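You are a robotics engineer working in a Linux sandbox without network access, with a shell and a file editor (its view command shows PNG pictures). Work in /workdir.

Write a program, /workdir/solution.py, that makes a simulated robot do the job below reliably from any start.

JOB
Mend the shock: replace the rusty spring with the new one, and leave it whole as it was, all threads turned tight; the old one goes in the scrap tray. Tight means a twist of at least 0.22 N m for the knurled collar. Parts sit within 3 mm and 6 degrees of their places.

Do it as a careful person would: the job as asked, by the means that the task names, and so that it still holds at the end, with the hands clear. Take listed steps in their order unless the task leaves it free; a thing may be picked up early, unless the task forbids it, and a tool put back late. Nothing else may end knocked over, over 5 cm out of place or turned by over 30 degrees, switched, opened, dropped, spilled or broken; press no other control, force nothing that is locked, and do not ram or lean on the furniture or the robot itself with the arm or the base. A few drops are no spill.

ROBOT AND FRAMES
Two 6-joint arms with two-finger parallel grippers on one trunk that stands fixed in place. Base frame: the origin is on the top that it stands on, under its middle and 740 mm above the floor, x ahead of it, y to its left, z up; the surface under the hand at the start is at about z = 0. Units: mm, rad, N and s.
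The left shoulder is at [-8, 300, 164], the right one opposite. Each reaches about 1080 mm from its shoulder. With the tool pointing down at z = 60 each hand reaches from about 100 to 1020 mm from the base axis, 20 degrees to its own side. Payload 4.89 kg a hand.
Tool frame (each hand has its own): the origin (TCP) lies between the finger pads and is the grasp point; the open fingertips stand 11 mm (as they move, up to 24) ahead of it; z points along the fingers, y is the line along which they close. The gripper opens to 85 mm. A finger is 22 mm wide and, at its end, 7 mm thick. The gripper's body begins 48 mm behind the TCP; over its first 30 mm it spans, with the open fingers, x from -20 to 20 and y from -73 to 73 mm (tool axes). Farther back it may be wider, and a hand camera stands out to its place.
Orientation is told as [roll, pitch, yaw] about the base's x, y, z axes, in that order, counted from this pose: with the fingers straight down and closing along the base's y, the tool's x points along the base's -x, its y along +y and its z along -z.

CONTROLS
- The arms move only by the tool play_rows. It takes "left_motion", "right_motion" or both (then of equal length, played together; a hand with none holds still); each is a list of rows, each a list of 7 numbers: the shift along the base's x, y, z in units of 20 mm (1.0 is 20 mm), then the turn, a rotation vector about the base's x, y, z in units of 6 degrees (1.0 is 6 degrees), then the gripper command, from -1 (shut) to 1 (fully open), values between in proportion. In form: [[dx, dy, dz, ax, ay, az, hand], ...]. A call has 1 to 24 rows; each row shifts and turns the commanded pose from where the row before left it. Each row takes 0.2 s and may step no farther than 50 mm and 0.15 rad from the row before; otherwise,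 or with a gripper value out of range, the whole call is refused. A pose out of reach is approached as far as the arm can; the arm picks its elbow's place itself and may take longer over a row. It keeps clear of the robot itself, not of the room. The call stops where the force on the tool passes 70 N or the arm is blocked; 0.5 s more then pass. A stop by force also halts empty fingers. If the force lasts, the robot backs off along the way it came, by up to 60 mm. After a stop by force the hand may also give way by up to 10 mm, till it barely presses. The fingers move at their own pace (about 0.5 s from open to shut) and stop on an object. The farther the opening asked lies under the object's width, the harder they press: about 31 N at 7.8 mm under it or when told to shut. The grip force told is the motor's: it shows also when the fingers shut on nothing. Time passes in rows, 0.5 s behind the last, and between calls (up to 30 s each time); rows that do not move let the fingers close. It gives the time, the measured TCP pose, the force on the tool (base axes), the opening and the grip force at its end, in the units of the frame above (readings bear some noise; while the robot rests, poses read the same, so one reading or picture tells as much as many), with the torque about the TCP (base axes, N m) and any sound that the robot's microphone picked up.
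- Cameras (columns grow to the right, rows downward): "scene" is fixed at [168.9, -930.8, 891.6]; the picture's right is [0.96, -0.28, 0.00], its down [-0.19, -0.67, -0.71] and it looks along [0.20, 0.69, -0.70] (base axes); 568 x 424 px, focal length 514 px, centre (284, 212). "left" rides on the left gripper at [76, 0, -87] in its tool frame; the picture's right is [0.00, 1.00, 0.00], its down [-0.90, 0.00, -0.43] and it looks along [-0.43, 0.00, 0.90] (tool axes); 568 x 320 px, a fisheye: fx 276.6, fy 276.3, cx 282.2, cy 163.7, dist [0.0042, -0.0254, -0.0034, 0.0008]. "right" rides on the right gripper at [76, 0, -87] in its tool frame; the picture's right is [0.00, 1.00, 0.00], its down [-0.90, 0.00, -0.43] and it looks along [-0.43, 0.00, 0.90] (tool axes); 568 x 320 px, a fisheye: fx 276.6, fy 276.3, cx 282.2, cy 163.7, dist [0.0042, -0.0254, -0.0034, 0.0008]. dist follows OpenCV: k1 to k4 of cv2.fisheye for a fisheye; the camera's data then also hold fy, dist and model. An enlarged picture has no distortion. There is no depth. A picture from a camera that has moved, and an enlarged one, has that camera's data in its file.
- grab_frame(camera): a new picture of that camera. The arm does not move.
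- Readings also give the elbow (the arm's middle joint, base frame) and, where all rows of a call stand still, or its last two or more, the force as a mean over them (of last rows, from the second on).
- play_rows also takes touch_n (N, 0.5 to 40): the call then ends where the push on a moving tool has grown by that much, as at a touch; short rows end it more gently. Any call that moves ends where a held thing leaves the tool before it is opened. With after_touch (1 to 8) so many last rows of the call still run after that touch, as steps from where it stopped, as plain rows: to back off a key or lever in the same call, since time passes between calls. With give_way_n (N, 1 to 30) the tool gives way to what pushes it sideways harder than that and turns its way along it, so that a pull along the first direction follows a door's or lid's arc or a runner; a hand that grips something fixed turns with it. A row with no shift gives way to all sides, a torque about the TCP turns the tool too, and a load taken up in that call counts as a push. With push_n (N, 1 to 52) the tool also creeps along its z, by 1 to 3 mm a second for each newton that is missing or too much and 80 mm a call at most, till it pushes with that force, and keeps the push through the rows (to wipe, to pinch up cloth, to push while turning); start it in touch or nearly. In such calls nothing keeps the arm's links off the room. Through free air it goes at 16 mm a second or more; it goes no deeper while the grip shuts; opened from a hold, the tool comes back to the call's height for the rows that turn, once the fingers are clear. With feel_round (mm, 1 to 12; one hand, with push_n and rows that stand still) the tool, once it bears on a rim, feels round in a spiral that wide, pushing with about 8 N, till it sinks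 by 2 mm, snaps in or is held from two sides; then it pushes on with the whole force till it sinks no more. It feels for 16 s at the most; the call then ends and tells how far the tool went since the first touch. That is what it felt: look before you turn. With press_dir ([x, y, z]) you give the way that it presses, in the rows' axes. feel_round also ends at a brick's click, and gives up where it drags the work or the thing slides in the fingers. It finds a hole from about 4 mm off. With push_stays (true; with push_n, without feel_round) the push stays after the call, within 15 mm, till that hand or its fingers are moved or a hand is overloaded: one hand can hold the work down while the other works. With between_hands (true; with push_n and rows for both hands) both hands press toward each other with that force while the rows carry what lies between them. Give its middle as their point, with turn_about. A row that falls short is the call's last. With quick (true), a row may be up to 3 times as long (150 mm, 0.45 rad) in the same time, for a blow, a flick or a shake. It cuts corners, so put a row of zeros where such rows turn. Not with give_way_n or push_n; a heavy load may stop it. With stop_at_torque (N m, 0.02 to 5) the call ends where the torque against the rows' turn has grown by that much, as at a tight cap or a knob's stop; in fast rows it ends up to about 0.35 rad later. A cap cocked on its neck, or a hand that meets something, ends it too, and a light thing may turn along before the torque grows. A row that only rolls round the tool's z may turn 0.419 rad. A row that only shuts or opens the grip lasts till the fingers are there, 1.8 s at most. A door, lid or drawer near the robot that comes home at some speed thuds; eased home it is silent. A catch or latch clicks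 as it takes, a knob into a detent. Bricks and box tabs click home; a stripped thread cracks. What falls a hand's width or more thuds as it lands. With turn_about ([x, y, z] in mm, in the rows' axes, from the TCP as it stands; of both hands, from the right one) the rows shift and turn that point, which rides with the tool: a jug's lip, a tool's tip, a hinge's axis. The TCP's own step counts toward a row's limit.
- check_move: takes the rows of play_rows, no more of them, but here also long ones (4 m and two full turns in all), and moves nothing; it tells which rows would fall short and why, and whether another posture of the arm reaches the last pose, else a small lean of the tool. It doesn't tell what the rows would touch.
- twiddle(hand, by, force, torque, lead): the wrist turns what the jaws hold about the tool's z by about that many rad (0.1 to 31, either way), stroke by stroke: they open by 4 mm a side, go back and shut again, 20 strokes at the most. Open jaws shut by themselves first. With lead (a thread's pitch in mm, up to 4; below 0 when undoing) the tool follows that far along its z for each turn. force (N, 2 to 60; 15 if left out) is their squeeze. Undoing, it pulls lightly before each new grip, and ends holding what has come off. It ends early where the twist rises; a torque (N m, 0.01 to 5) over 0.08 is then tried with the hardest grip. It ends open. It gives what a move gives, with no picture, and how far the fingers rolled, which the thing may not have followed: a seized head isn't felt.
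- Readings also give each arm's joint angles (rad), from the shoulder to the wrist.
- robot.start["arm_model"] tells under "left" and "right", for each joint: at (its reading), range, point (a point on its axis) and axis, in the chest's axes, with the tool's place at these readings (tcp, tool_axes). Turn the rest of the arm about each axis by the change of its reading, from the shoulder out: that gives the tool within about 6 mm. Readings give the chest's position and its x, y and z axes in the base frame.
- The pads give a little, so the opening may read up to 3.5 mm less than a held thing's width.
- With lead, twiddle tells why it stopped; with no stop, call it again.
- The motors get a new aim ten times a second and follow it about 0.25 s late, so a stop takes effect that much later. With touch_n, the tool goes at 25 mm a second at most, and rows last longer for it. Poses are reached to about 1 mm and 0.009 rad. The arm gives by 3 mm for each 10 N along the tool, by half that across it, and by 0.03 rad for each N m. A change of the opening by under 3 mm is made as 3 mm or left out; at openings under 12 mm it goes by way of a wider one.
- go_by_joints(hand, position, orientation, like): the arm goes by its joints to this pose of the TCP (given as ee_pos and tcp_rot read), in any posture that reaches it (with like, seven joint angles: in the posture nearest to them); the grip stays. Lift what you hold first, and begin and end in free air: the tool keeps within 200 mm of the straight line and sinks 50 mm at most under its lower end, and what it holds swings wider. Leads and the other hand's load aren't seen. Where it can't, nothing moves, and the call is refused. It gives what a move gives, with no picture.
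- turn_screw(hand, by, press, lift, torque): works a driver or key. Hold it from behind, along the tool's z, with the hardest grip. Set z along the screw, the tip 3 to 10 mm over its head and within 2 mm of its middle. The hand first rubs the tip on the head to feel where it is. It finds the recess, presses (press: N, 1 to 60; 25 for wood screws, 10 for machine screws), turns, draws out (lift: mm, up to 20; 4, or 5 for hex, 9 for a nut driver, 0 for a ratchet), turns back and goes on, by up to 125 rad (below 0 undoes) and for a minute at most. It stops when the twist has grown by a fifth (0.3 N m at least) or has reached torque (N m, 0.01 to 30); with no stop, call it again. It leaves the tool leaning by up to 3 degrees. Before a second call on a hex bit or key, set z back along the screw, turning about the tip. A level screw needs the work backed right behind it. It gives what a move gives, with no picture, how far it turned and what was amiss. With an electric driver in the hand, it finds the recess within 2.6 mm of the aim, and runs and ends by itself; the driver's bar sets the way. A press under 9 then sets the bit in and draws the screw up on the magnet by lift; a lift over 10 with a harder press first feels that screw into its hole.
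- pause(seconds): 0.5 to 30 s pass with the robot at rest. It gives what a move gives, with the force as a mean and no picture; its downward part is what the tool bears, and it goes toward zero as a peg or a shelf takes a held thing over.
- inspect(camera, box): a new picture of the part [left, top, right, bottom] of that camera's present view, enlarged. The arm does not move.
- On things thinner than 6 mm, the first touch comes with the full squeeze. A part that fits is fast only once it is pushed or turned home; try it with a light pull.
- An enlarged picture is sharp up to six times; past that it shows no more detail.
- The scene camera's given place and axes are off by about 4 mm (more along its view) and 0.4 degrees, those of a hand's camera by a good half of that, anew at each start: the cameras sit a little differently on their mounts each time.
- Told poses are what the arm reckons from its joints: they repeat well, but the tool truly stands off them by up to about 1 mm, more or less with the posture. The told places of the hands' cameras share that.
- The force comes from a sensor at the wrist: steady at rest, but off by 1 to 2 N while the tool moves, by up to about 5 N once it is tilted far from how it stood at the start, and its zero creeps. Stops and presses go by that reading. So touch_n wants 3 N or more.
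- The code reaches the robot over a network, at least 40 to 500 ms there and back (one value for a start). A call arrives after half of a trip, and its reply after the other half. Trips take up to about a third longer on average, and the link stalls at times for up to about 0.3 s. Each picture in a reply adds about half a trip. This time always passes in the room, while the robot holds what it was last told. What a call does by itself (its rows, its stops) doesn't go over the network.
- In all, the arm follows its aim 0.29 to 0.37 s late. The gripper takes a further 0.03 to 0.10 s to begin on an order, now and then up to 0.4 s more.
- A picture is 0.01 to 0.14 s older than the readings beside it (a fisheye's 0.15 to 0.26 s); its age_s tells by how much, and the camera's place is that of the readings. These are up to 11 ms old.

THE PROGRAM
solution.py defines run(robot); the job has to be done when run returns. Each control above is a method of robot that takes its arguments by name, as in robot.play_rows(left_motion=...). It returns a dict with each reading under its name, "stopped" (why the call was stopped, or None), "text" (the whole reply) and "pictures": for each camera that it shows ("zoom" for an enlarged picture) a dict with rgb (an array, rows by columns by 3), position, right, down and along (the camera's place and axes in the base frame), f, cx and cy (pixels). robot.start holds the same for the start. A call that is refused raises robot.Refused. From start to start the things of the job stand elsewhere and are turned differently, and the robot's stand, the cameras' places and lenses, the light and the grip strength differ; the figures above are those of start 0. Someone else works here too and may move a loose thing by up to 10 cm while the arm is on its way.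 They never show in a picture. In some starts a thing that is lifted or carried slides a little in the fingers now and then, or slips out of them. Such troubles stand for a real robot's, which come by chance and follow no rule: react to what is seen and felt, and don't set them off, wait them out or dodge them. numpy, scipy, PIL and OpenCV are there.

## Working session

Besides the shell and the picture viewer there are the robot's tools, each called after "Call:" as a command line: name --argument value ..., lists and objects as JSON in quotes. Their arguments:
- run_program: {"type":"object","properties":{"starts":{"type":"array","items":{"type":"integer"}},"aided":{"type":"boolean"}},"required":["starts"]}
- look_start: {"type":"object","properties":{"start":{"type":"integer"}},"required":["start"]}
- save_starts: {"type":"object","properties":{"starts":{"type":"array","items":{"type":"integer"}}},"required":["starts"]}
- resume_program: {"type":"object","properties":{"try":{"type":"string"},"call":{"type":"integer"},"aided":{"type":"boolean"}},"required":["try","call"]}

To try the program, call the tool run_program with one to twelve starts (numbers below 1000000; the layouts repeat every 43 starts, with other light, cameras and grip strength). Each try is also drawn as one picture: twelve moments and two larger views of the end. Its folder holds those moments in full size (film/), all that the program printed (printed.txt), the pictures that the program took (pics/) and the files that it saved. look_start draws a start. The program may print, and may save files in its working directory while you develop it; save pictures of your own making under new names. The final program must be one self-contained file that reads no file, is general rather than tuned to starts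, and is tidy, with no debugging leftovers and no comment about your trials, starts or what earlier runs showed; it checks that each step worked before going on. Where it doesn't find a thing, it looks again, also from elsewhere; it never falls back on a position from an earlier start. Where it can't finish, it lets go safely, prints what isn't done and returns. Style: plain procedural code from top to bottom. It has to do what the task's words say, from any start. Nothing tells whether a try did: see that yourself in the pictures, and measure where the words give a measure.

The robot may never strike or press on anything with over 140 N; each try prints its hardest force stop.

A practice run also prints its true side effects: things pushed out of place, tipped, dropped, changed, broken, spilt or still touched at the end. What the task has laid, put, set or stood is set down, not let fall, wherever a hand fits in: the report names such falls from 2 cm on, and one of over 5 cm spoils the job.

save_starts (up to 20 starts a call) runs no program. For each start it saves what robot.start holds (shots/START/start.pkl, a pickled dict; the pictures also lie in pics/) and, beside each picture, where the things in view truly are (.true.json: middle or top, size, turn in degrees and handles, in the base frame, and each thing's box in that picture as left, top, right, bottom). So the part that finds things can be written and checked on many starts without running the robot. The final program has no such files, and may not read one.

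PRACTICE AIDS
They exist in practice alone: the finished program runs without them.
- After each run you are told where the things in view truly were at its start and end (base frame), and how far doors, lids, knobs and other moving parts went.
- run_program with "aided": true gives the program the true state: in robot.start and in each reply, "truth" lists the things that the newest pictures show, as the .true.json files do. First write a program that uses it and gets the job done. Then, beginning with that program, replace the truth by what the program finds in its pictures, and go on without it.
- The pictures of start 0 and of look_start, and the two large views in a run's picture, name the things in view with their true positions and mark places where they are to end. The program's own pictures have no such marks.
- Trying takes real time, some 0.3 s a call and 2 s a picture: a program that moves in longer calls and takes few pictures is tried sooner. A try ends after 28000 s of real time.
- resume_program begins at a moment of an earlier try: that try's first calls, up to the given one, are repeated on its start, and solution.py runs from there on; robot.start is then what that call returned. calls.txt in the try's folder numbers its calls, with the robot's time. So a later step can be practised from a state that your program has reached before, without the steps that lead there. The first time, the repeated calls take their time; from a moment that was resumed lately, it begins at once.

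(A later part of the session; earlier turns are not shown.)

```bash
cd /workdir && sed -n 1330,1712p solution.py; cat build.sh; cat lg.sh
```

```text
    shift = (seen - middle) * (share > 0.6)
    reach_down(hand, place + shift, turn, opening, max(24, 62 - place[2]), 0.0 if width == TWO_TURNS_WIDTH else 2.0)
    grip(hand, name, width)
    note_hold(hand, name, middle + shift, attitude)
    outward = at_height(middle - state['shock'], 0)
    go(hand, aim(hand) + 12 * Z + unit(outward) * max(35 + part['width'] / 2 - np.linalg.norm(outward), 0), step=4)
    go(hand, aim(hand) + 45 * Z, step=15)
    return hand


def turn_over(name):
    """Turn a ring over on the bench: tip it onto its edge, then take it from what was its underside."""
    find(name)
    hand = take_from_bench(name, lambda turn: turn[2, 0] < -0.5)
    set_down(hand, free_spots(name), tipped=True)
    top = level(yaw_of(tool_axes(hand)))
    find(name)
    lay_aside(take_from_bench(name, lambda turn: turn[:, 2] @ top > 0.3))


# ---------------------------------------------------------------- taking parts from the shock

def seated(name):
    place, turn = where(name)
    middle, attitude = seat(name)
    return (np.linalg.norm(place - middle) < (6 if PARTS[name]['shape'] == 'spring' else 3.5)
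            and abs(turn[:, 2] @ attitude[:, 2]) > 0.95)


def wind_back(height, roll):
    """With open jaws round the collar at this height, bring the wrist to this roll."""
    collar = PARTS['collar']
    place = at_height(state['shock'], height + collar['ahead'])
    turn = facing(middle_yaw(MAIN, place) + roll)
    if over_shock(MAIN) and aim(MAIN)[2] < place[2] + 10:
        jaws(MAIN, collar['opening'])
        spin(MAIN, swing_to(MAIN, place, turn))
        settle(MAIN, place, turn)
    else:
        reach_down(MAIN, place, turn, collar['opening'], 14)


def comes_away():
    """Try a light pull on what the jaws hold. If it stays, the hand goes back."""
    place, before = aim(MAIN), tcp(MAIN)[2]
    go(MAIN, place + 4 * Z, step=2)
    if tcp(MAIN)[2] > before + 2.2:
        return True
    go(MAIN, place)
    return False


def unscrew_collar(height):
    """Turn the collar up its thread, stroke by stroke, until it comes away in the fingers."""
    top = PARTS['collar']['on_shock'] + THREAD_ANGLE * THREAD_LEAD + 0.4
    for _ in range(14):
        wind_back(height, -2.7)
        grip(MAIN, 'collar')
        spin(MAIN, 5.4, 5.4 * THREAD_LEAD)
        height = min(height + 5.4 * THREAD_LEAD, top)
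        if height > top - 2.2 and comes_away():
            note_hold(MAIN, 'collar', tcp(MAIN) - PARTS['collar']['ahead'] * Z, np.eye(3))
            return
    raise Trouble('the collar does not come off')


def take_from_shock(name):
    part, (middle, attitude) = PARTS[name], where(name)
    take_turn(MAIN)
    if seated(name):
        middle = seat(name)[0]
    axis = attitude[:, 2] * np.sign(attitude[2, 2])
    cocked = name not in BUSHES and axis[2] < 0.99
    if name == 'collar' and middle[2] < 179 and not cocked:
        unscrew_collar(middle[2])
    else:
        place, yaw = middle + part['ahead'] * Z, state['shock yaw']
        if name in BUSHES:
            place, yaw = place + 5.8 * bush_way(name), bearing(-bush_way(name))
        if cocked:
            place, yaw = middle + (part['ahead'] - 18) * axis + 18 * Z, bearing(axis)
        if abs(wrist_roll(MAIN, place, facing(yaw))) > 2.85:
            yaw += np.pi
        reach_down(MAIN, place, facing(yaw), part['opening'], 24 if name in BUSHES else 16)
        grip(MAIN, name)
        note_hold(MAIN, name, middle, attitude)
        if cocked and name in RINGS:
            go(MAIN, at_height(state['shock'], place[2] + 8), step=2)
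    draw_off(MAIN)
    return MAIN


def take(name):
    """Take the part from wherever it is. Gives the hand that holds it."""
    if state['lies'][name] is None or not on_shock(where(name)[0]):
        find(name)
    if on_shock(where(name)[0]):
        return take_from_shock(name)
    if depth_in(state['tray'][1], where(name)[0]) > -60:
        find_tray()
    return take_from_bench(name)


def pick_up(name):
    """Get the part into the left hand with the fingers straight down, by way of a free spot if need be."""
    for _ in range(4):
        hand = take(name)
        if hand == MAIN and abs(resting_pitch(name)) < 0.15 and abs(state['in hand'][1][1, 2]) < 0.15:
            return
        lay_aside(hand)
    raise Trouble(f'the {name} could not be taken the right way up')


# ---------------------------------------------------------------- the steps: taking the shock apart

def make_room(_):
    stand_by(MAIN, 400)
    take_turn(MAIN)


def find_shock_and_tray(_):
    survey()
    state['tray'] = tray_in(state['views'])
    if state['tray'] is None:
        raise Trouble('the scrap tray was not found')
    if not any(measure_shock(guess) for guess in shock_guesses()):
        raise Trouble('the shock was not found')
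    for name in PARTS.keys() - {'new spring'}:
        state['lies'][name], state['last seen'][name] = seat(name), seat(name)[0]
    state['last seen']['new spring'] = next(iter(colour_guesses('new spring')), HIGH * Z)
    map_bench()


def remove(name):
    if on_shock(where(name)[0]):
        lay_aside(take(name))


def note_wire_end(name):
    pose = look_on_shock(name)
    if pose is not None:
        state['lies'][name], state['wire end'] = (seat(name)[0], pose[1]), bearing(pose[1][:, 0])


def in_tray(name):
    """Whether the part stands or lies on the floor of the tray."""
    place, turn = where(name)
    if on_shock(place):
        return False
    find_tray()
    return (depth_in(state['tray'][1], place) > 16 and place[2] < (60 if upright(turn) else 36)
            and not 0.15 < abs(turn[2, 2]) < 0.97)


def stand_in_tray(name):
    pick_up(name)
    set_down(MAIN, [(find_tray(), 0.0)], TRAY_FLOOR)
    state['lies'][name] = look_for(name, state['last seen'][name], 22) or state['lies'][name]
    if not in_tray(name):
        raise Trouble(f'the {name} is not in the tray')


def scrap(name):
    if not in_tray(name):
        stand_in_tray(name)


def check_tray(name):
    """Look once more; if the part has only fallen into the tray, set it down there properly."""
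    forget(name)
    if name in state['fallen'] or not in_tray(name):
        stand_in_tray(name)


# ---------------------------------------------------------------- the steps: putting the shock together

def carrying_pose(middle, yaw):
    """The tool pose at this yaw that puts the held part's middle here, the right way up."""
    pitch = resting_pitch(state['held'][MAIN])
    turn = facing(yaw, pitch if abs(pitch) > 0.025 else 0.0)
    return middle - turn @ state['in hand'][0], turn


def bring(name, middle, yaw, pitch, slide):
    """Carry the held part here, and see that it has not swung or slid in the fingers by more than this."""
    travel(MAIN, *carrying_pose(middle, yaw))
    if not check_hold(MAIN):
        raise Trouble(f'the {name} is not seen in the fingers')
    if abs(resting_pitch(name)) > pitch or not slide[0] < state['in hand'][0][2] - PARTS[name]['ahead'] < slide[1]:
        raise Trouble(f'the {name} has shifted too far in the fingers')


def slide_on(name, yaw, height):
    """Lower the held ring or spring over the shock's body till its middle rests at this height; True if so."""
    above = at_height(state['shock'], 216 + PARTS[name]['on_bench'])
    bring(name, above, yaw, 0.15, (-7, 2 if name == 'new spring' else 7))
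    settle(MAIN, *carrying_pose(above, yaw))
    end = aim(MAIN)[2] - above[2] + height
    for _ in range(8):
        free = force(MAIN)
        touched = aim(MAIN)[2] > end + 6 and go(MAIN, at_height(aim(MAIN), end + 5), step=3.0, touch_n=5)
        if not (touched or go(MAIN, at_height(aim(MAIN), end - 5), step=1.0, touch_n=4)):
            return False
        if tcp(MAIN)[2] < end + 2.5:
            return True
        go(MAIN, aim(MAIN) - 2 * Z, rest=2)
        go(MAIN, aim(MAIN) + 4 * Z + 0.8 * unit((force(MAIN) - free) * [1, 1, 0]))
    raise Trouble(f'the {name} catches on its way down')


def check_seat(name):
    """The part was felt to reach its place; see that it has stayed there."""
    state['lies'][name] = look_on_shock(name) or seat(name)
    if not seated(name):
        raise Trouble(f'the {name} is not on its seat')


def fit_loose_part(name):
    if seated(name) and name not in state['fallen']:
        return
    pick_up(name)
    yaw = spring_yaw(state['in hand'][1]) if name == 'new spring' else state['shock yaw']
    roll = np.clip(wrist_roll(MAIN, state['shock'], facing(yaw)), -2.9, 2.9)
    if not slide_on(name, middle_yaw(MAIN, state['shock']) + roll, PARTS[name]['on_shock']):
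        raise Trouble(f'the {name} met no seat')
    release(MAIN)
    check_seat(name)


def screw_stroke(angle, sink, rate):
    """Turn the collar down its thread. Gives the angle turned, and whether the twist rose."""
    before = wrist_roll(MAIN, *state['aim'][MAIN])
    stopped = spin(MAIN, -angle, -sink, rate, stop_at_torque=0.2)
    return before - wrist_roll(MAIN, *state['aim'][MAIN]), stopped


def screw_on_collar(name):
    home = PARTS[name]['on_shock']
    pick_up(name)
    if not slide_on(name, middle_yaw(MAIN, state['shock']) + 2.7, home + THREAD_ANGLE * THREAD_LEAD):
        make_safe()
        turn_over(name)
        raise Trouble('the collar met no thread, so it has been turned over')
    leave(MAIN)
    go(MAIN, aim(MAIN) - 1.2 * Z)
    turned, _ = screw_stroke(5.4, 5.4 * THREAD_LEAD, 0.3)
    if comes_away():
        note_hold(MAIN, name, *held_pose(MAIN))
        raise Trouble('the collar did not catch the thread')
    for _ in range(11):
        left = max(THREAD_ANGLE - turned, 0)
        wind_back(home + left * THREAD_LEAD + 0.3, 2.7)
        grip(MAIN, name)
        angle = min(5.4, left - 1.5) if left > 3.5 else 5.4
        more, stopped = screw_stroke(angle, min(angle, left) * THREAD_LEAD, 0.4 if left > 3.5 else 0.1)
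        turned += more
        if stopped and turned > THREAD_ANGLE - 5:
            break
    else:
        raise Trouble('the collar does not run down to the washer')
    for torque in (TIGHT_TORQUE, TIGHT_TORQUE, 0.8 * TIGHT_TORQUE):
        wind_back(home + 0.3, 1.0)
        reply = command('twiddle', hand=MAIN, by=2.0, force=30, torque=torque, lead=1.5)
        state['aim'][MAIN], state['opening'][MAIN] = (tcp(MAIN), tool_axes(MAIN)), jaw_gap(MAIN)
        if 'rose to the torque asked' in reply['text']:
            go(MAIN, at_height(state['shock'], LOW), facing(yaw_of(tool_axes(MAIN))), step=20)
            check_seat(name)
            return
    raise Trouble('the collar does not come tight')


def push_bush_in(name):
    if seated(name):
        return
    pick_up(name)
    home, out = seat(name)[0], bush_way(name)
    yaw = bearing(out * np.sign(state['in hand'][1][0, 2]))
    bring(name, home + 14 * out + 45 * Z, yaw, 0.25, (-8, 5))
    place, turn = carrying_pose(home, yaw)
    if (turn @ state['in hand'][1][:, 2]) @ out > -0.95 or not 1.5 < (place + 17 * turn[:, 2] - home) @ out < 14:
        raise Trouble(f'the {name} has shifted too far in the fingers')
    go(MAIN, place + 14 * out + 45 * Z, turn)
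    go(MAIN, place + 14 * out, step=15)
    for aside, up in ((0, -0.7), (0, -2.1), (0, 0.7), (1.5, -0.7), (-1.5, -0.7), (0, -3.4), (0, 2.1)):
        target = place + aside * np.cross(Z, out) + up * Z
        settle(MAIN, target + 9 * out, turn)
        go(MAIN, target - 4 * out, step=1.0, touch_n=11)
        if (tcp(MAIN) - target) @ out < 2.8:
            go(MAIN, aim(MAIN) - 3.5 * out, step=1.0)
            go(MAIN, aim(MAIN) + out * max((tcp(MAIN) - aim(MAIN)) @ out, 0))
            release(MAIN)
            check_seat(name)
            return
        go(MAIN, target + 9 * out, step=3)
    raise Trouble(f'the {name} does not go into the eye')


def squeeze_bushes_home(_):
    """Pinch both bushes end to end; their width together tells whether they are home."""
    for name in BUSHES:
        push_bush_in(name)
    place = state['shock'] + 14 * Z
    turn = min((facing(state['shock yaw'] + a) for a in (0, np.pi)), key=lambda t: abs(wrist_roll(MAIN, place, t)))
    reach_down(take_turn(MAIN), place, turn, 64, 22)
    jaws(MAIN, 0)
    if jaw_gap(MAIN) > BUSHES_WIDTH + 0.4:
        for side in (1, -1, 0):
            go(MAIN, place + 3 * side * bush_way(BUSHES[0]), step=1.5)
    width = jaw_gap(MAIN)
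    jaws(MAIN, 64)
    popped = 'pop' in state['reply']['text']
    go(MAIN, at_height(place, LOW), step=20)
    if popped or abs(width - BUSHES_WIDTH) > 0.7:
        for name in BUSHES:
            forget(name)
        raise Trouble(f'the bushes are not home: they measure {width:.1f} mm end to end')


def clear_hands(_):
    stand_by(take_turn(MAIN), 300)


# ---------------------------------------------------------------- the job

STEPS = [
    ('make room for the left arm', make_room, None),
    ('find the shock and the scrap tray', find_shock_and_tray, None),
    ('find the new spring', find, 'new spring'),
    ('pull out the first bush', remove, 'first bush'),
    ('pull out the second bush', remove, 'second bush'),
    ('take off the collar', remove, 'collar'),
    ('lift off the washer', remove, 'washer'),
    ('see how the rusty spring is turned', note_wire_end, 'rusty spring'),
    ('put the rusty spring in the scrap tray', scrap, 'rusty spring'),
    ('fit the new spring', fit_loose_part, 'new spring'),
    ('fit the washer', fit_loose_part, 'washer'),
    ('screw the collar tight', screw_on_collar, 'collar'),
    ('push in the first bush', push_bush_in, 'first bush'),
    ('push in the second bush', push_bush_in, 'second bush'),
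    ('squeeze the bushes home', squeeze_bushes_home, None),
    ('see that the rusty spring is still in the tray', check_tray, 'rusty spring'),
]


def begin(robot):
    start = robot.start
    chest, chest_axes = np.array(start['chest position']), np.array(start['chest axes'])
    state.update({'robot': robot, 'reply': start, 'aim': {}, 'opening': {}, 'held': {}, 'foot': {}, 'mount': {},
                  'lens': {}, 'lies': dict.fromkeys(PARTS), 'last seen': {}, 'at work': set(SIDE), 'wire end': 0.0,
                  'surveys': 0, 'sweeps': 0, 'fallen': set(), 'failed': [], 'chosen': (MAIN, np.zeros(3), DOWN),
                  'open': np.full(BENCH.shape[:2], 500.0)})
    for hand in SIDE:
        state['aim'][hand] = (tcp(hand), tool_axes(hand))
        state['opening'][hand], state['held'][hand], state['mount'][hand] = 85, None, np.zeros(3)
        state['foot'][hand] = chest + np.array(start['arm_model'][hand]['point'][0]) @ chest_axes
        pic, turn = picture(hand, start['pictures'][hand]), tool_axes(hand)
        state['lens'][hand] = dict(pic, eye=(pic['eye'] - tcp(hand)) @ turn, axes=pic['axes'] @ turn)


def attempt(title, step, name):
    """Do a step. After a failure the hands let go safely, the part is looked for anew and the step begins again."""
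    for _ in range(8):
        try:
            step(name)
            return True
        except Trouble as trouble:
            print(f'Trying to {title}: {trouble}.')
            state['failed'].append(state['chosen'])
            if name:
                forget(name)
            make_safe()
    return False


def run(robot):
    begin(robot)
    for number, (title, step, name) in enumerate(STEPS):
        if not attempt(title, step, name):
            print('Not done: ' + '; '.join(entry[0] for entry in STEPS[number:]) + '.')
            break
    else:
        print('The shock is mended and the rusty spring is in the scrap tray.')
    attempt('take the hands clear', clear_hands, None)
#!/bin/bash
cd /workdir
if [ "$1" = final ]; then cat src/a_head.py src/b_vision.py src/c_find.py src/d_steps.py > solution.py
else cat src/a_head.py src/b_vision.py src/c_find.py src/d_steps.py src/z_dev.py $2 > solution.py; fi
python3 -c "import ast;ast.parse(open('solution.py').read())" && wc -l solution.py
#!/bin/bash
# lg.sh RUNDIR [from-pattern] [to-pattern] [width]: compact log
grep -v '^  #' $1/log.txt | sed -n "/${2:-STEP}/,\$p" | sed "1!{/${3:-NEVER}/q}" | grep -v 'clearest.*look_for' | sed 's/np.float64//g; s/(the readings are from.*//; s/\[0\.[0-9]*, [0-9., ]*\] true/true/; s/ cpu [0-9.]*$//; s/\.0\([],)]\)/\1/g; s/first bush/b1/g; s/second bush/b2/g; s/fit_resting look_for/fit/; s/, /,/g' | cut -c1-${4:-160}
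```

```bash
cd /workdir && sed -n 380,560p runs/045_start206/calls.txt | paste - - - - - - | cut -c1-200; ls runs/045_start206/pics | tr '\n' ' ' | cut -c1-3000; cat src/z_dev.py | cut -c1-200 | head -120
```

```text
380 648.3 s play_rows	381 648.4 s inspect	382 660.3 s play_rows	383 660.3 s inspect	384 673.4 s play_rows	385 673.5 s inspect
386 685.3 s play_rows	387 685.4 s inspect	388 698.0 s play_rows	389 700.5 s play_rows	390 700.5 s inspect	391 702.5 s play_rows
392 702.5 s inspect	393 704.8 s play_rows	394 708.0 s play_rows	395 708.1 s inspect	396 719.8 s play_rows	397 719.9 s inspect
398 728.9 s play_rows	399 730.8 s play_rows	400 730.8 s inspect	401 733.6 s play_rows	402 737.5 s play_rows	403 737.5 s inspect
404 751.4 s play_rows	405 754.0 s play_rows	406 754.1 s inspect	407 756.6 s play_rows	408 757.6 s play_rows	409 760.2 s play_rows
410 760.3 s inspect	411 761.8 s play_rows	412 761.8 s inspect	413 764.2 s play_rows	414 767.2 s play_rows	415 767.3 s inspect
416 781.6 s play_rows	417 784.1 s play_rows	418 784.1 s inspect	419 786.8 s play_rows	420 789.1 s play_rows	421 790.9 s play_rows
422 791.0 s inspect	423 793.7 s play_rows	424 797.4 s play_rows	425 797.5 s inspect	426 811.3 s play_rows	427 811.4 s inspect
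428 822.2 s play_rows	429 824.1 s play_rows	430 824.1 s inspect	431 826.8 s play_rows	432 830.3 s play_rows	433 830.3 s inspect
434 844.0 s play_rows	435 844.1 s inspect	436 852.3 s play_rows	437 852.4 s inspect	438 862.7 s play_rows	439 862.7 s inspect
440 877.0 s play_rows	441 877.8 s play_rows	442 877.9 s inspect	443 890.3 s play_rows	444 892.1 s play_rows	445 892.2 s inspect
446 894.1 s play_rows	447 895.1 s play_rows	448 897.0 s play_rows	449 897.0 s inspect	450 899.0 s play_rows	451 899.8 s play_rows
452 901.6 s play_rows	453 901.7 s inspect	454 904.0 s play_rows	455 909.2 s play_rows	456 909.3 s inspect	457 921.8 s play_rows
458 924.4 s play_rows	459 924.5 s inspect	460 926.9 s play_rows	461 930.7 s play_rows	462 930.7 s inspect	463 943.5 s play_rows
464 943.6 s inspect	465 958.3 s play_rows	466 958.4 s inspect	467 973.0 s play_rows	468 973.0 s inspect	469 984.9 s play_rows
470 984.9 s inspect	471 997.3 s play_rows	472 997.4 s inspect	473 1008.1 s play_rows	474 1008.1 s inspect	475 1022.9 s play_rows
476 1023.7 s play_rows	477 1023.8 s inspect	478 1033.3 s play_rows	479 1033.4 s inspect	480 1042.4 s play_rows	481 1046.6 s play_rows
482 1050.9 s play_rows	483 1053.7 s play_rows	484 1056.3 s play_rows	485 1056.4 s inspect	486 1058.8 s play_rows	487 1061.8 s play_rows
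488 1066.1 s play_rows	489 1070.3 s play_rows	490 1073.8 s play_rows	491 1074.0 s inspect	492 1090.0 s play_rows	493 1090.1 s inspect
494 1105.6 s play_rows	495 1105.7 s inspect	496 1119.3 s play_rows	497 1119.3 s inspect	498 1133.0 s play_rows	499 1135.0 s play_rows
500 1135.8 s play_rows	501 1136.9 s play_rows	502 1140.2 s play_rows	503 1142.6 s play_rows	504 1142.7 s inspect	505 1144.6 s play_rows
506 1149.0 s play_rows	507 1149.1 s inspect	508 1163.4 s play_rows	509 1165.2 s play_rows	510 1167.9 s play_rows	511 1167.9 s inspect
512 1170.5 s play_rows	513 1175.9 s play_rows	514 1177.2 s play_rows	515 1179.8 s play_rows	516 1179.9 s inspect	517 1182.3 s play_rows
518 1187.6 s play_rows	519 1190.0 s play_rows	520 1190.1 s inspect	521 1192.0 s play_rows	522 1193.2 s play_rows	523 1194.0 s play_rows
524 1195.8 s play_rows	525 1195.9 s inspect	526 1197.8 s play_rows	527 1199.1 s play_rows	528 1199.9 s play_rows	529 1201.7 s play_rows
530 1201.8 s inspect	531 1204.1 s play_rows	532 1206.0 s play_rows	533 1208.9 s play_rows	534 1208.9 s inspect	535 1209.8 s play_rows
536 1210.6 s play_rows	537 1211.5 s play_rows	538 1212.3 s play_rows	539 1213.1 s play_rows	540 1217.2 s play_rows	541 1218.0 s play_rows
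542 1219.0 s play_rows	543 1220.3 s play_rows	544 1221.7 s play_rows	545 1221.9 s inspect	546 1224.2 s play_rows	547 1225.4 s play_rows
548 1228.5 s play_rows	549 1231.7 s play_rows	550 1233.6 s play_rows	551 1234.7 s play_rows	552 1235.9 s play_rows	553 1238.1 s play_rows
554 1239.1 s play_rows	555 1241.5 s play_rows	556 1241.6 s inspect	557 1243.5 s play_rows	558 1244.6 s play_rows	559 1244.6 s inspect
560 1245.5 s play_rows					
000_left.json 000_left.png 000_right.json 000_right.png 000_scene.json 000_scene.png 006_left.json 006_left.png 008_left.json 008_left.png 010_left.json 010_left.png 013_left.json 013_left.png 016_zoom.json 016_zoom.png 020_zoom.json 020_zoom.png 023_zoom.json 023_zoom.png 027_zoom.json 027_zoom.png 030_zoom.json 030_zoom.png 034_zoom.json 034_zoom.png 046_zoom.json 046_zoom.png 068_zoom.json 068_zoom.png 141_zoom.json 141_zoom.png 161_zoom.json 161_zoom.png 171_zoom.json 171_zoom.png 184_left.json 184_left.png 185_zoom.json 185_zoom.png 188_zoom.json 188_zoom.png 199_zoom.json 199_zoom.png 202_left.json 202_left.png 205_zoom.json 205_zoom.png 210_zoom.json 210_zoom.png 223_zoom.json 223_zoom.png 237_zoom.json 237_zoom.png 240_zoom.json 240_zoom.png 246_zoom.json 246_zoom.png 260_zoom.json 260_zoom.png 272_zoom.json 272_zoom.png 276_zoom.json 276_zoom.png 279_zoom.json 279_zoom.png 292_zoom.json 292_zoom.png 349_zoom.json 349_zoom.png 353_zoom.json 353_zoom.png 356_zoom.json 356_zoom.png 368_zoom.json 368_zoom.png 379_zoom.json 379_zoom.png 382_zoom.json 382_zoom.png 386_zoom.json 386_zoom.png 397_zoom.json 397_zoom.png 400_zoom.json 400_zoom.png 403_zoom.json 403_zoom.png 408_zoom.json 408_zoom.png 411_zoom.json 411_zoom.png 414_zoom.json 414_zoom.png 418_zoom.json 418_zoom.png 422_zoom.json 422_zoom.png 425_zoom.json 425_zoom.png 429_zoom.json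 429_zoom.png 431_zoom.json 431_zoom.png 434_zoom.json 434_zoom.png 436_zoom.json 436_zoom.png 439_zoom.json 439_zoom.png 441_zoom.json 441_zoom.png 444_zoom.json 444_zoom.png 447_zoom.json 447_zoom.png 450_zoom.json 450_zoom.png 453_zoom.json 453_zoom.png 456_zoom.json 456_zoom.png 461_zoom.json 461_zoom.png 463_zoom.json 463_zoom.png 466_zoom.json 466_zoom.png 469_zoom.json 469_zoom.png 473_zoom.json 473_zoom.png 476_zoom.json 476_zoom.png 479_zoom.json 479_zoom.png 482_zoom.json 482_zoom.png 485_zoom.json 485_zoom.png 487_zoom.json 487_zoom.png 489_zoom.json 489_zoom.png 492_zoom.json 492_zoom.png 495_zoom.json 495_zoom.png 498_zoom.json 498_zoom.png 502_zoom.json 502_zoom.png 506_zoom.json 506_zoom.png 510_zoom.json 510_zoom.png 513_zoom.json 513_zoom.png 516_zoom.json 516_zoom.png 518_zoom.json 518_zoom.png 521_zoom.json 521_zoom.png 523_zoom.json 523_zoom.png 525_zoom.json 525_zoom.png 527_zoom.json 527_zoom.png 529_zoom.json 529_zoom.png 533_zoom.json 533_zoom.png 535_zoom.json 535_zoom.png 541_zoom.json 541_zoom.png 547_zoom.json 547_zoom.png 550_zoom.json 550_zoom.png 552_zoom.json 552_zoom.png 554_zoom.json 554_zoom.png 561_zoom.json 561_zoom.png 565_zoom.json 565_zoom.png 569_zoom.json 569_zoom.png 574_zoom.json 574_zoom.png 578_zoom.json 578_zoom.png 583_zoom.json 583_zoom.png 588_zoom.json 588_zoom.png 592_zoom.json 592_zoom.png 604_zoom.json 604_zoom.png 615_zoom.json 615_zoom.png 618_zoom.json 618_zoom.png 629_zoom.json 629_zoom.png 642_zoom.json 642_zoom.png 654_zoom.json 654_zoom.png 657_left.json 657_left.png 


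# ======================= development logging (not part of the final program)
import sys, pickle, time, traceback, builtins, copy
_LOG = open('log.txt', 'w')
def _log(*a):
    _LOG.write(' '.join(str(x) for x in a) + '\n'); _LOG.flush()
def print(*a):
    _log('PRINT', *a); builtins.print(*a)
def _r(v, n=1): return np.round(np.asarray(v, float), n).tolist()
_N = [0]; _TRUTH = [None]
class _Proxy:
    def __init__(s, robot): s._r = robot; s.start = robot.start; s.Refused = robot.Refused
    def __getattr__(s, name):
        f = getattr(s._r, name)
        def g(**kw):
            r = f(**kw); _N[0] += 1
            if r.get('truth') and r.get('pictures'): _TRUTH[0] = r['truth']
            if name in ('inspect', 'grab_frame'):
                _log('  #%d' % _N[0], name, kw.get('camera'))
            else:
                h = kw.get('hand') or ('left' if 'left_motion' in kw else 'right')
                ex = ' | '.join(l for l in r['text'].split('\n') if not l.startswith(('t:', 'left_', 'right_', 'chest', 'right joints', 'left joints', 'stops so far')))
                ex = ex.replace('the force on the tool changed by as much as was asked; the commanded pose now lies on the row\'s line, as far along as the tool got', 'TOUCH')
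                _log('  #%d' % _N[0], r['t'], h[0], r[h + '_ee_pos'], r[h + '_tcp_rot'], 'F', r[h + '_wrist_force'], 'Tz', r[h + '_wrist_torque'][2], 'w', r[h + '_grip_width'], r[h + '_finger_force'],
            return r
        return g
def _true(name):
    key = {'collar': 'knurled collar', 'washer': 'nylon washer', 'first bush': 'eye bush', 'second bush': 'eye bush', 'shock': 'knurled collar'}.get(name, name)
    return [(t['centre'], t['yaw'], t['tilt']) for t in (_TRUTH[0] or []) if t['name'] == key]
def _pose(p, t): return '%s ax %s ph %d' % (_r(p), _r(t[:, 2], 3), np.degrees(bearing(t[:, 0])))
def _wrap(name, after):
    f = globals()[name]
    def g(*a, **k):
        t0 = time.process_time(); out = f(*a, **k)
        if name == 'fit_resting' and sys._getframe(1).f_code.co_name != 'look_for': return out
        try: _log('*', name, after(out, *a, **k), 'cpu %.1f' % (time.process_time() - t0))
        except Exception: _log('*', name, 'logfail', traceback.format_exc())
        return out
    globals()[name] = g
_SH = []
_refine = refine
def refine(*a, **k):
    out = _refine(*a, **k); _SH.append(round(out[2], 2))
    if sys._getframe(1).f_code.co_name == 'take_from_bench': _log('* precheck', _r(out[0] - a[2]), _sh())
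    return out
def _sh():
    s = list(_SH)[-8:]; _SH.clear(); return s
_wrap('fit_shock', lambda o, *a: '%s %.2f %s' % (_pose(o[0], o[1]), o[2], _sh()))
_wrap('measure_shock', lambda o, *a: '%s shock %s yaw %.3f mount %s true %s' % (o, _r(state.get('shock', [0]), 2), state.get('shock yaw', 9), _r(state['mount'][MAIN], 2), _true('shock')))
_wrap('fit_resting', lambda o, pic, name, *a: sys._getframe(2).f_code.co_name + ' ' + '%s %s %.2f %s true %s' % (name, _pose(o[0], o[1]), o[2], _sh(), _true(name)))
_wrap('look_on_shock', lambda o, name, *a: '%s %s %s true %s' % (name, o and _pose(*o), _sh(), _true(name)))
_wrap('look_for_perched', lambda o, name, *a: '%s %s %s true %s' % (name, o and _pose(*o), _sh(), _true(name)))
_wrap('check_hold', lambda o, h: '%s inhand %s world %s %s true %s' % (state['held'][h], _pose(*state['in hand']), _r(tcp(h) + tool_axes(h) @ state['in hand'][0]), _sh(), _true(state['held'][h])))
_wrap('tray_in', lambda o, v: '%s true %s' % (o is not None and _r(o[0]), _true('scrap tray')))
_wrap('shock_guesses', lambda o: _r(o))
_wrap('colour_guesses', lambda o, n: '%s %s' % (n, _r(o)))
_wrap('clearest', lambda o, hands, n, opts, opening, target=None: '%s %s %s yaw %d pitch %.2f crowd %.0f from %s' % (n, o[0], _r(o[1]), np.degrees(yaw_of(o[2])), np.arcsin(o[2][2, 0]), crowding(o[0], 
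_wrap('patch_guesses', lambda o, pic, n, p: '%s patch %s -> %s true %s' % (n, _r(p), [(_r(f[0], 0), round(f[1][2, 2], 1), round(f[2], 2)) for f in o], _true(n)))
def _dump_maps(o):
    pickle.dump({k: state[k] for k in ('bare', 'open', 'shock', 'tray', 'foot')}, open('maps.pkl', 'wb')); return ''
_wrap('map_bench', _dump_maps)
_close_view = close_view
def close_view(hand, target, half):
    pic = _close_view(hand, target, half)
    f = sys._getframe(1)
    loc = {k: v for k, v in f.f_locals.items() if isinstance(v, (str, int, float, np.ndarray))}
    rec = dict(caller=f.f_code.co_name, locals=loc, hand=hand, tcp=tcp(hand), axes=tool_axes(hand), truth=_TRUTH[0], gap=jaw_gap(hand),
               pic=dict(pic, rgb=cv2.imencode('.png', pic['rgb'].astype(np.uint8))[1]),
               state={k: copy.deepcopy(state.get(k)) for k in ('shock', 'shock yaw', 'wire end', 'in hand', 'held', 'lies', 'tray', 'foot', 'mount')})
    pickle.dump(rec, open('view_%04d.pkl' % _N[0], 'wb'))
    return pic
_go = go
def go(hand, place, turn=None, **k):
    if apart(aim(hand), place) > 30 and min(aim(hand)[2], place[2]) < 250: _log('!!! LOW MOVE', _r(aim(hand)), _r(place), ''.join(traceback.format_stack(limit=4)))
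    return _go(hand, place, turn, **k)
_attempt = attempt
def attempt(title, step, arguments):
    _log('STEP', title, 'call', _N[0], 't', state['reply']['t'])
    if DEV_SAVE:
        pickle.dump({k: v for k, v in state.items() if k not in ('robot', 'views', 'reply')}, open('state_%d.pkl' % _N[0], 'wb'))
    return _attempt(title, step, arguments)
_run = run
DEV_SAVE = False
def run(robot):
    try: _run(_Proxy(robot))
    except Exception:
        _log(traceback.format_exc()); raise
```

```bash
cd /workdir && ./build.sh
```

```text
1800 solution.py
```

Call:
run_program --starts '[206,203,209,207,208,201,204,205]' --aided true

```text
start 206: the program ran to its end; ended at 616 s after 381 calls; force stops 0; side effects: none; picture: runs/046_start206/film.png
truly, at the start (base frame, mm): new spring middle [198.0, -162.0, 48.0], turned 110.0 degrees; nylon washer middle [250.0, -50.0, 155.0], turned -90.0 degrees; knurled collar middle [250.0, -50.0, 166.0], turned -90.0 degrees; eye bush middle [250.0, -39.0, 195.0], turned 90.0 degrees; eye bush middle [250.0, -61.0, 195.0], turned 90.0 degrees; rusty spring middle [250.0, -50.0, 104.0], turned -90.0 degrees; shock scrap top [330.0, 230.0, 4.0], turned -90.0 degrees; leaflet middle [536.0, -226.0, 133.0], turned -94.0 degrees
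truly, at the end (base frame, mm): new spring middle [251.0, -49.0, 104.0], turned -89.0 degrees; nylon washer middle [250.0, -51.0, 155.0], turned -92.0 degrees; knurled collar middle [250.0, -50.0, 166.0], turned 177.0 degrees; eye bush middle [250.0, -39.0, 195.0], turned 180.0 degrees; eye bush middle [250.0, -61.0, 195.0], turned 180.0 degrees; rusty spring middle [332.0, 230.0, 52.0], turned -105.0 degrees; shock scrap top [330.0, 230.0, 4.0], turned -90.0 degrees; scrap tray middle [330.0, 230.0, 18.0], turned -90.0 degrees
The shock is mended and the rusty spring is in the scrap tray.

start 203: the program ran to its end; ended at 685 s after 393 calls; force stops 0; side effects: none; picture: runs/046_start203/film.png
truly, at the start (base frame, mm): new spring middle [171.0, 46.0, 48.0], turned 41.0 degrees; nylon washer middle [250.0, 50.0, 155.0], turned -90.0 degrees; knurled collar middle [250.0, 50.0, 166.0], turned -90.0 degrees; eye bush middle [250.0, 61.0, 195.0], turned 90.0 degrees; eye bush middle [250.0, 39.0, 195.0], turned 90.0 degrees; rusty spring middle [250.0, 50.0, 104.0], turned -90.0 degrees; shock scrap top [330.0, 330.0, 4.0], turned -90.0 degrees; leaflet middle [559.0, -97.0, 133.0], turned -108.0 degrees; wooden mallet middle [690.0, 550.0, 30.0], turned -82.0 degrees
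truly, at the end (base frame, mm): new spring middle [250.0, 50.0, 104.0], turned -89.0 degrees; nylon washer middle [250.0, 50.0, 155.0], turned -74.0 degrees; knurled collar middle [250.0, 50.0, 166.0], turned -167.0 degrees; eye bush middle [250.0, 61.0, 195.0], turned 0.0 degrees; eye bush middle [250.0, 39.0, 195.0], turned 180.0 degrees; rusty spring middle [332.0, 331.0, 52.0], turned -75.0 degrees; shock scrap top [330.0, 330.0, 4.0], turned -90.0 degrees; scrap tray middle [330.0, 330.0, 18.0], turned -90.0 degrees
The shock is mended and the rusty spring is in the scrap tray.

start 209: the program ran to its end; ended at 834 s after 470 calls; force stops 0; side effects: none; picture: runs/046_start209/film.png
truly, at the start (base frame, mm): new spring middle [368.0, -14.0, 48.0], turned 25.0 degrees; nylon washer middle [350.0, -150.0, 155.0], turned -90.0 degrees; knurled collar middle [350.0, -150.0, 166.0], turned -90.0 degrees; eye bush middle [350.0, -139.0, 195.0], turned 90.0 degrees; eye bush middle [350.0, -161.0, 195.0], turned 90.0 degrees; rusty spring middle [350.0, -150.0, 104.0], turned -90.0 degrees; shock scrap top [430.0, 130.0, 4.0], turned -90.0 degrees; scrap tray middle [430.0, 130.0, 18.0], turned -90.0 degrees; leaflet middle [628.0, -400.0, 133.0], turned -74.0 degrees
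truly, at the end (base frame, mm): new spring middle [350.0, -151.0, 104.0], turned -89.0 degrees; nylon washer middle [350.0, -150.0, 156.0], turned -90.0 degrees; knurled collar middle [52.0, -81.0, 6.0], turned 17.0 degrees; eye bush middle [215.0, -89.0, 10.0], turned 30.0 degrees; eye bush middle [513.0, -65.0, 10.0], turned -135.0 degrees; rusty spring middle [431.0, 130.0, 52.0], turned -105.0 degrees; shock scrap top [430.0, 130.0, 4.0], turned -90.0 degrees
Trying to screw the collar tight: the collar slipped out of the fingers.
Trying to screw the collar tight: the collar met no thread, so it has been turned over.
Trying to screw the collar tight: the collar slipped out of the fingers.
Trying to screw the collar tight: there is no room to work with the collar.
Trying to screw the collar tight: there is no room to work with the collar.
Trying to screw the collar tight: there is no room to work with the collar.
Trying to screw the collar tight: there is no room to work with the collar.
Trying to screw the collar tight: there is no room to work with the collar.
Not done: screw the collar tight; push in the first bush; push in the second bush; squeeze the bushes home; see that the rusty spring is still in the tray.

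start 207: the program ran to its end; ended at 902 s after 484 calls; force stops 0; side effects: none; picture: runs/046_start207/film.png
truly, at the start (base frame, mm): new spring middle [224.0, -89.0, 48.0], turned -130.0 degrees; nylon washer middle [250.0, 50.0, 155.0], turned -90.0 degrees; knurled collar middle [250.0, 50.0, 166.0], turned -90.0 degrees; eye bush middle [250.0, 61.0, 195.0], turned 90.0 degrees; eye bush middle [250.0, 39.0, 195.0], turned 90.0 degrees; rusty spring middle [250.0, 50.0, 104.0], turned -90.0 degrees; shock scrap top [330.0, 330.0, 4.0], turned -90.0 degrees; leaflet middle [471.0, -103.0, 133.0], turned -91.0 degrees; scrap tray middle [330.0, 330.0, 18.0], turned -90.0 degrees
truly, at the end (base frame, mm): new spring middle [251.0, 50.0, 104.0], turned -91.0 degrees; nylon washer middle [250.0, 50.0, 155.0], turned -74.0 degrees; knurled collar middle [250.0, 50.0, 166.0], turned -154.0 degrees; eye bush middle [250.0, 61.0, 195.0], turned 180.0 degrees; eye bush middle [250.0, 39.0, 195.0], turned 0.0 degrees; rusty spring middle [332.0, 332.0, 52.0], turned -75.0 degrees; shock scrap top [330.0, 330.0, 4.0], turned -90.0 degrees; scrap tray middle [330.0, 330.0, 18.0], turned -90.0 degrees
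Trying to fit the new spring: the new spring catches on its way down.
Trying to fit the new spring: the fingers missed the new spring.
The shock is mended and the rusty spring is in the scrap tray.

start 208: the program ran to its end; ended at 758 s after 446 calls; force stops 0; side effects: none; picture: runs/046_start208/film.png
truly, at the start (base frame, mm): new spring middle [291.0, -177.0, 48.0], turned -82.0 degrees; nylon washer middle [350.0, -50.0, 155.0], turned -90.0 degrees; knurled collar middle [350.0, -50.0, 166.0], turned -90.0 degrees; eye bush middle [350.0, -39.0, 195.0], turned 90.0 degrees; eye bush middle [350.0, -61.0, 195.0], turned 90.0 degrees; rusty spring middle [350.0, -50.0, 104.0], turned -90.0 degrees; shock scrap top [430.0, 230.0, 4.0], turned -90.0 degrees; leaflet middle [604.0, -231.0, 133.0], turned -70.0 degrees; scrap tray middle [430.0, 230.0, 18.0], turned -90.0 degrees
truly, at the end (base frame, mm): new spring middle [351.0, -50.0, 104.0], turned -91.0 degrees; nylon washer middle [349.0, -50.0, 155.0], turned -90.0 degrees; knurled collar middle [350.0, -50.0, 166.0], turned -175.0 degrees; eye bush middle [350.0, -39.0, 195.0], turned 180.0 degrees; eye bush middle [350.0, -61.0, 195.0], turned 0.0 degrees; rusty spring middle [430.0, 227.0, 52.0], turned -105.0 degrees; shock scrap top [430.0, 230.0, 4.0], turned -90.0 degrees
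Trying to take off the collar: the collar slipped out of the fingers.
The shock is mended and the rusty spring is in the scrap tray.

start 201: the program ran to its end; ended at 767 s after 445 calls; force stops 0; side effects: none; picture: runs/046_start201/film.png
truly, at the start (base frame, mm): new spring middle [208.0, -137.0, 48.0], turned -162.0 degrees; nylon washer middle [250.0, 50.0, 155.0], turned -90.0 degrees; knurled collar middle [250.0, 50.0, 166.0], turned -90.0 degrees; eye bush middle [250.0, 61.0, 195.0], turned 90.0 degrees; eye bush middle [250.0, 39.0, 195.0], turned 90.0 degrees; rusty spring middle [250.0, 50.0, 104.0], turned -90.0 degrees; shock scrap top [330.0, 330.0, 4.0], turned -90.0 degrees; leaflet middle [495.0, -132.0, 133.0], turned -94.0 degrees; scrap tray middle [330.0, 330.0, 18.0], turned -90.0 degrees
truly, at the end (base frame, mm): new spring middle [250.0, 49.0, 104.0], turned -95.0 degrees; nylon washer middle [250.0, 49.0, 155.0], turned -90.0 degrees; knurled collar middle [250.0, 50.0, 166.0], turned 132.0 degrees; eye bush middle [250.0, 61.0, 195.0], turned 180.0 degrees; eye bush middle [250.0, 39.0, 195.0], turned 180.0 degrees; rusty spring middle [334.0, 330.0, 52.0], turned -70.0 degrees; shock scrap top [330.0, 330.0, 4.0], turned -90.0 degrees; scrap tray middle [330.0, 330.0, 18.0], turned -90.0 degrees
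Trying to screw the collar tight: the fingers missed the collar.
The shock is mended and the rusty spring is in the scrap tray.

start 204: the program ran to its end; ended at 774 s after 390 calls; force stops 0; side effects: none; picture: runs/046_start204/film.png
truly, at the start (base frame, mm): new spring middle [353.0, -268.0, 48.0], turned 161.0 degrees; nylon washer middle [350.0, -150.0, 155.0], turned -90.0 degrees; knurled collar middle [350.0, -150.0, 166.0], turned -90.0 degrees; eye bush middle [350.0, -139.0, 195.0], turned 90.0 degrees; eye bush middle [350.0, -161.0, 195.0], turned 90.0 degrees; rusty spring middle [350.0, -150.0, 104.0], turned -90.0 degrees; shock scrap top [430.0, 130.0, 4.0], turned -90.0 degrees; leaflet middle [659.0, -330.0, 133.0], turned -83.0 degrees; scrap tray middle [430.0, 130.0, 18.0], turned -90.0 degrees
truly, at the end (base frame, mm): new spring middle [351.0, -150.0, 104.0], turned -90.0 degrees; nylon washer middle [350.0, -151.0, 155.0], turned -90.0 degrees; knurled collar middle [350.0, -150.0, 166.0], turned -180.0 degrees; eye bush middle [350.0, -139.0, 195.0], turned 180.0 degrees; eye bush middle [350.0, -161.0, 195.0], turned 180.0 degrees; rusty spring middle [431.0, 127.0, 52.0], turned -106.0 degrees; shock scrap top [430.0, 130.0, 4.0], turned -90.0 degrees
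The shock is mended and the rusty spring is in the scrap tray.

start 205: the program ran to its end; ended at 814 s after 420 calls; force stops 0; side effects: none; picture: runs/046_start205/film.png
truly, at the start (base frame, mm): new spring middle [487.0, -154.0, 48.0], turned 119.0 degrees; nylon washer middle [350.0, -50.0, 155.0], turned -90.0 degrees; knurled collar middle [350.0, -50.0, 166.0], turned -90.0 degrees; eye bush middle [350.0, -39.0, 195.0], turned 90.0 degrees; eye bush middle [350.0, -61.0, 195.0], turned 90.0 degrees; rusty spring middle [350.0, -50.0, 104.0], turned -90.0 degrees; shock scrap top [430.0, 230.0, 4.0], turned -90.0 degrees; scrap tray middle [430.0, 230.0, 18.0], turned -90.0 degrees
truly, at the end (base frame, mm): new spring middle [349.0, -50.0, 104.0], turned 91.0 degrees; nylon washer middle [350.0, -50.0, 155.0], turned -90.0 degrees; knurled collar middle [350.0, -50.0, 166.0], turned -78.0 degrees; eye bush middle [350.0, -39.0, 195.0], turned 0.0 degrees; eye bush middle [350.0, -61.0, 195.0], turned 180.0 degrees; rusty spring middle [433.0, 230.0, 52.0], turned -104.0 degrees; shock scrap top [430.0, 230.0, 4.0], turned -90.0 degrees
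Trying to fit the new spring: the new spring slipped out of the fingers.
The shock is mended and the rusty spring is in the scrap tray.
```

```bash
cd /workdir && ./lg.sh runs/046_start209 'STEP screw' 'NEVER' 230 | head -120
```

```text
STEP screw the collar tight call 228 t 394.1
* fit collar [219,7.3,5.7] ax [0,0,1] ph 0 0.93 [0.93] true [([219,8,6],64,0)]
* clearest collar left [219,7.3,23.4] yaw -45 pitch 0.00 crowd 0 from take_from_bench
* precheck [-0.3,0.2,0] [0.93]
PRINT Trying to screw the collar tight: the collar slipped out of the fingers.
* look_on_shock collar None true [([454,-3,6],66,180)]
* colour_guesses collar [[452,-4,0],[372,-128,0],[332,-192,0],[316,-104,0]]
* fit collar [372,-128,0] ax [0,0,1] ph 0 0.00 true [([454,-3,6],66,180)]
* fit collar [357.7,-183.9,32.8] ax [0.25,0.968,0] ph 75 0.45 true [([454,-3,6],66,180)]
* fit collar [356.8,-192.5,28.5] ax [0.613,-0.199,0.765] ph 5 0.26 true [([454,-3,6],66,180)]
* fit collar [307.4,-124.3,33.3] ax [-0.999,-0.013,-0.047] ph -8 0.50 true [([454,-3,6],66,180)]
* fit collar [299.1,-126.9,19.9] ax [0.682,0.136,0.719] ph -6 0.37 true [([454,-3,6],66,180)]
* fit collar [453.3,-2.8,5.7] ax [0,0,1] ph 0 0.90 [0.9] true [([454,-3,6],66,180)]
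* fit collar [453,-2.9,5.7] ax [0,0,1] ph 0 0.95 [0.95] true [([454,-3,6],66,180)]
* tray_in [430,130,0] true [([430,130,18],-90,0)]
* clearest collar left [453,-2.9,23.4] yaw 75 pitch 0.00 crowd 0 from take_from_bench
* precheck [-0.1,0.7,0] [0.92]
* check_hold collar inhand [-0.1,0,17.8] ax [0.006,-0.003,-1] ph -105 world [349,-150,222] [0.9] true [([349,-150,222],95,180)]
* check_hold collar inhand [0,0,18] ax [0.012,-0.003,-1] ph -105 world [349.4,-149.6,236.9] [0.89] true [([349,-150,237],95,180)]
* clearest collar left [272.2,-20.2,23.7] yaw -45 pitch 0.01 crowd 0 from set_down
* fit collar [272.3,-20.1,5.7] ax [0,0,1] ph 0 0.91 [0.91] true [([273,-20,6],-53,180)]
* clearest collar left [268.7,-16.6,26] yaw -45 pitch -0.55 crowd 0 from take_from_bench
* precheck [0.3,-0,0] [0.92]
* check_hold collar inhand [6.6,-0,19.6] ax [-0.525,0.002,-0.851] ph 130 world [272.2,-19.5,63.2] [0.85] true [([273,-20,63],-53,180)]
* clearest collar left [292.1,-20,29.5] yaw 0 pitch 1.02 crowd 1 from set_down
* fit collar [270.9,-15.6,24.8] ax [1,0.006,0] ph 0 0.73 true [([272,-15,24],-90,90)]
* fit collar [271,-14.7,24.8] ax [1,0.005,0] ph 0 0.88 true [([272,-15,24],-90,90)]
* fit collar [270.9,-15.9,24.8] ax [1,0.011,0] ph 0 0.90 true [([272,-15,24],-90,90)]
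* clearest collar left [256.4,-16,37] yaw 0 pitch -0.55 crowd 0 from take_from_bench
* precheck [-0.2,0.6,0] [0.93]
* check_hold collar inhand [-6.2,0,19.3] ax [-0.849,0.004,0.529] ph 0 world [271.7,-15.4,80.7] [0.95] true [([272,-15,81],-90,90)]
* clearest collar left [285.1,-20,21.1] yaw 0 pitch 1.01 crowd 1 from set_down
PRINT Trying to screw the collar tight: the collar met no thread,so it has been turned over.
* fit collar [272.4,-21.4,5.7] ax [0,0,1] ph 0 0.91 [0.91] true [([273,-21,6],-154,0)]
* clearest collar left [272.4,-21.4,23.4] yaw -45 pitch 0.00 crowd 0 from take_from_bench
* precheck [-0.2,0.3,0] [0.94]
PRINT Trying to screw the collar tight: the collar slipped out of the fingers.
* look_on_shock collar None true [([52,-81,6],17,0)]
* colour_guesses collar [[352,-108,0],[56,-76,0],[328,-196,0],[388,-156,0]]
* fit collar [326.9,-133.8,24.8] ax [1,0.016,0] ph 0 0.35 true [([52,-81,6],17,0)]
* fit collar [359.7,-183.6,24.8] ax [0.203,0.979,0] ph 78 0.46 true [([52,-81,6],17,0)]
* fit collar [354,-193.9,33.1] ax [0.887,0.215,0.408] ph -15 0.24 true [([52,-81,6],17,0)]
* fit collar [391.4,-131.4,29] ax [0.999,-0.023,-0.043] ph 179 0.50 true [([52,-81,6],17,0)]
* fit collar [386.5,-125.4,24.8] ax [-0.486,0.874,0] ph 119 0.37 true [([52,-81,6],17,0)]
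* fit collar [51.2,-81.3,5.7] ax [0,0,1] ph 0 0.84 [0.84] true [([52,-81,6],17,0)]
* fit collar [51.6,-80.5,5.7] ax [0,0,1] ph 0 0.77 true [([52,-81,6],17,0)]
PRINT Trying to screw the collar tight: there is no room to work with the collar.
* fit collar [51.4,-81.1,5.7] ax [0,0,1] ph 0 0.94 [0.94] true [([52,-81,6],17,0)]
PRINT Trying to screw the collar tight: there is no room to work with the collar.
* fit collar [50.9,-80.8,5.7] ax [0,0,1] ph 0 0.95 [0.95] true [([52,-81,6],17,0)]
PRINT Trying to screw the collar tight: there is no room to work with the collar.
* fit collar [50.7,-80.5,5.7] ax [0,0,1] ph 0 0.83 [0.83] true [([52,-81,6],17,0)]
PRINT Trying to screw the collar tight: there is no room to work with the collar.
* fit collar [51.3,-80.9,5.7] ax [0,0,1] ph 0 0.87 [0.87] true [([52,-81,6],17,0)]
PRINT Trying to screw the collar tight: there is no room to work with the collar.
PRINT Not done: screw the collar tight; push in the b1; push in the b2; squeeze the bushes home; see that the rusty spring is still in the tray.
STEP take the hands clear call 468 t 829.0
```

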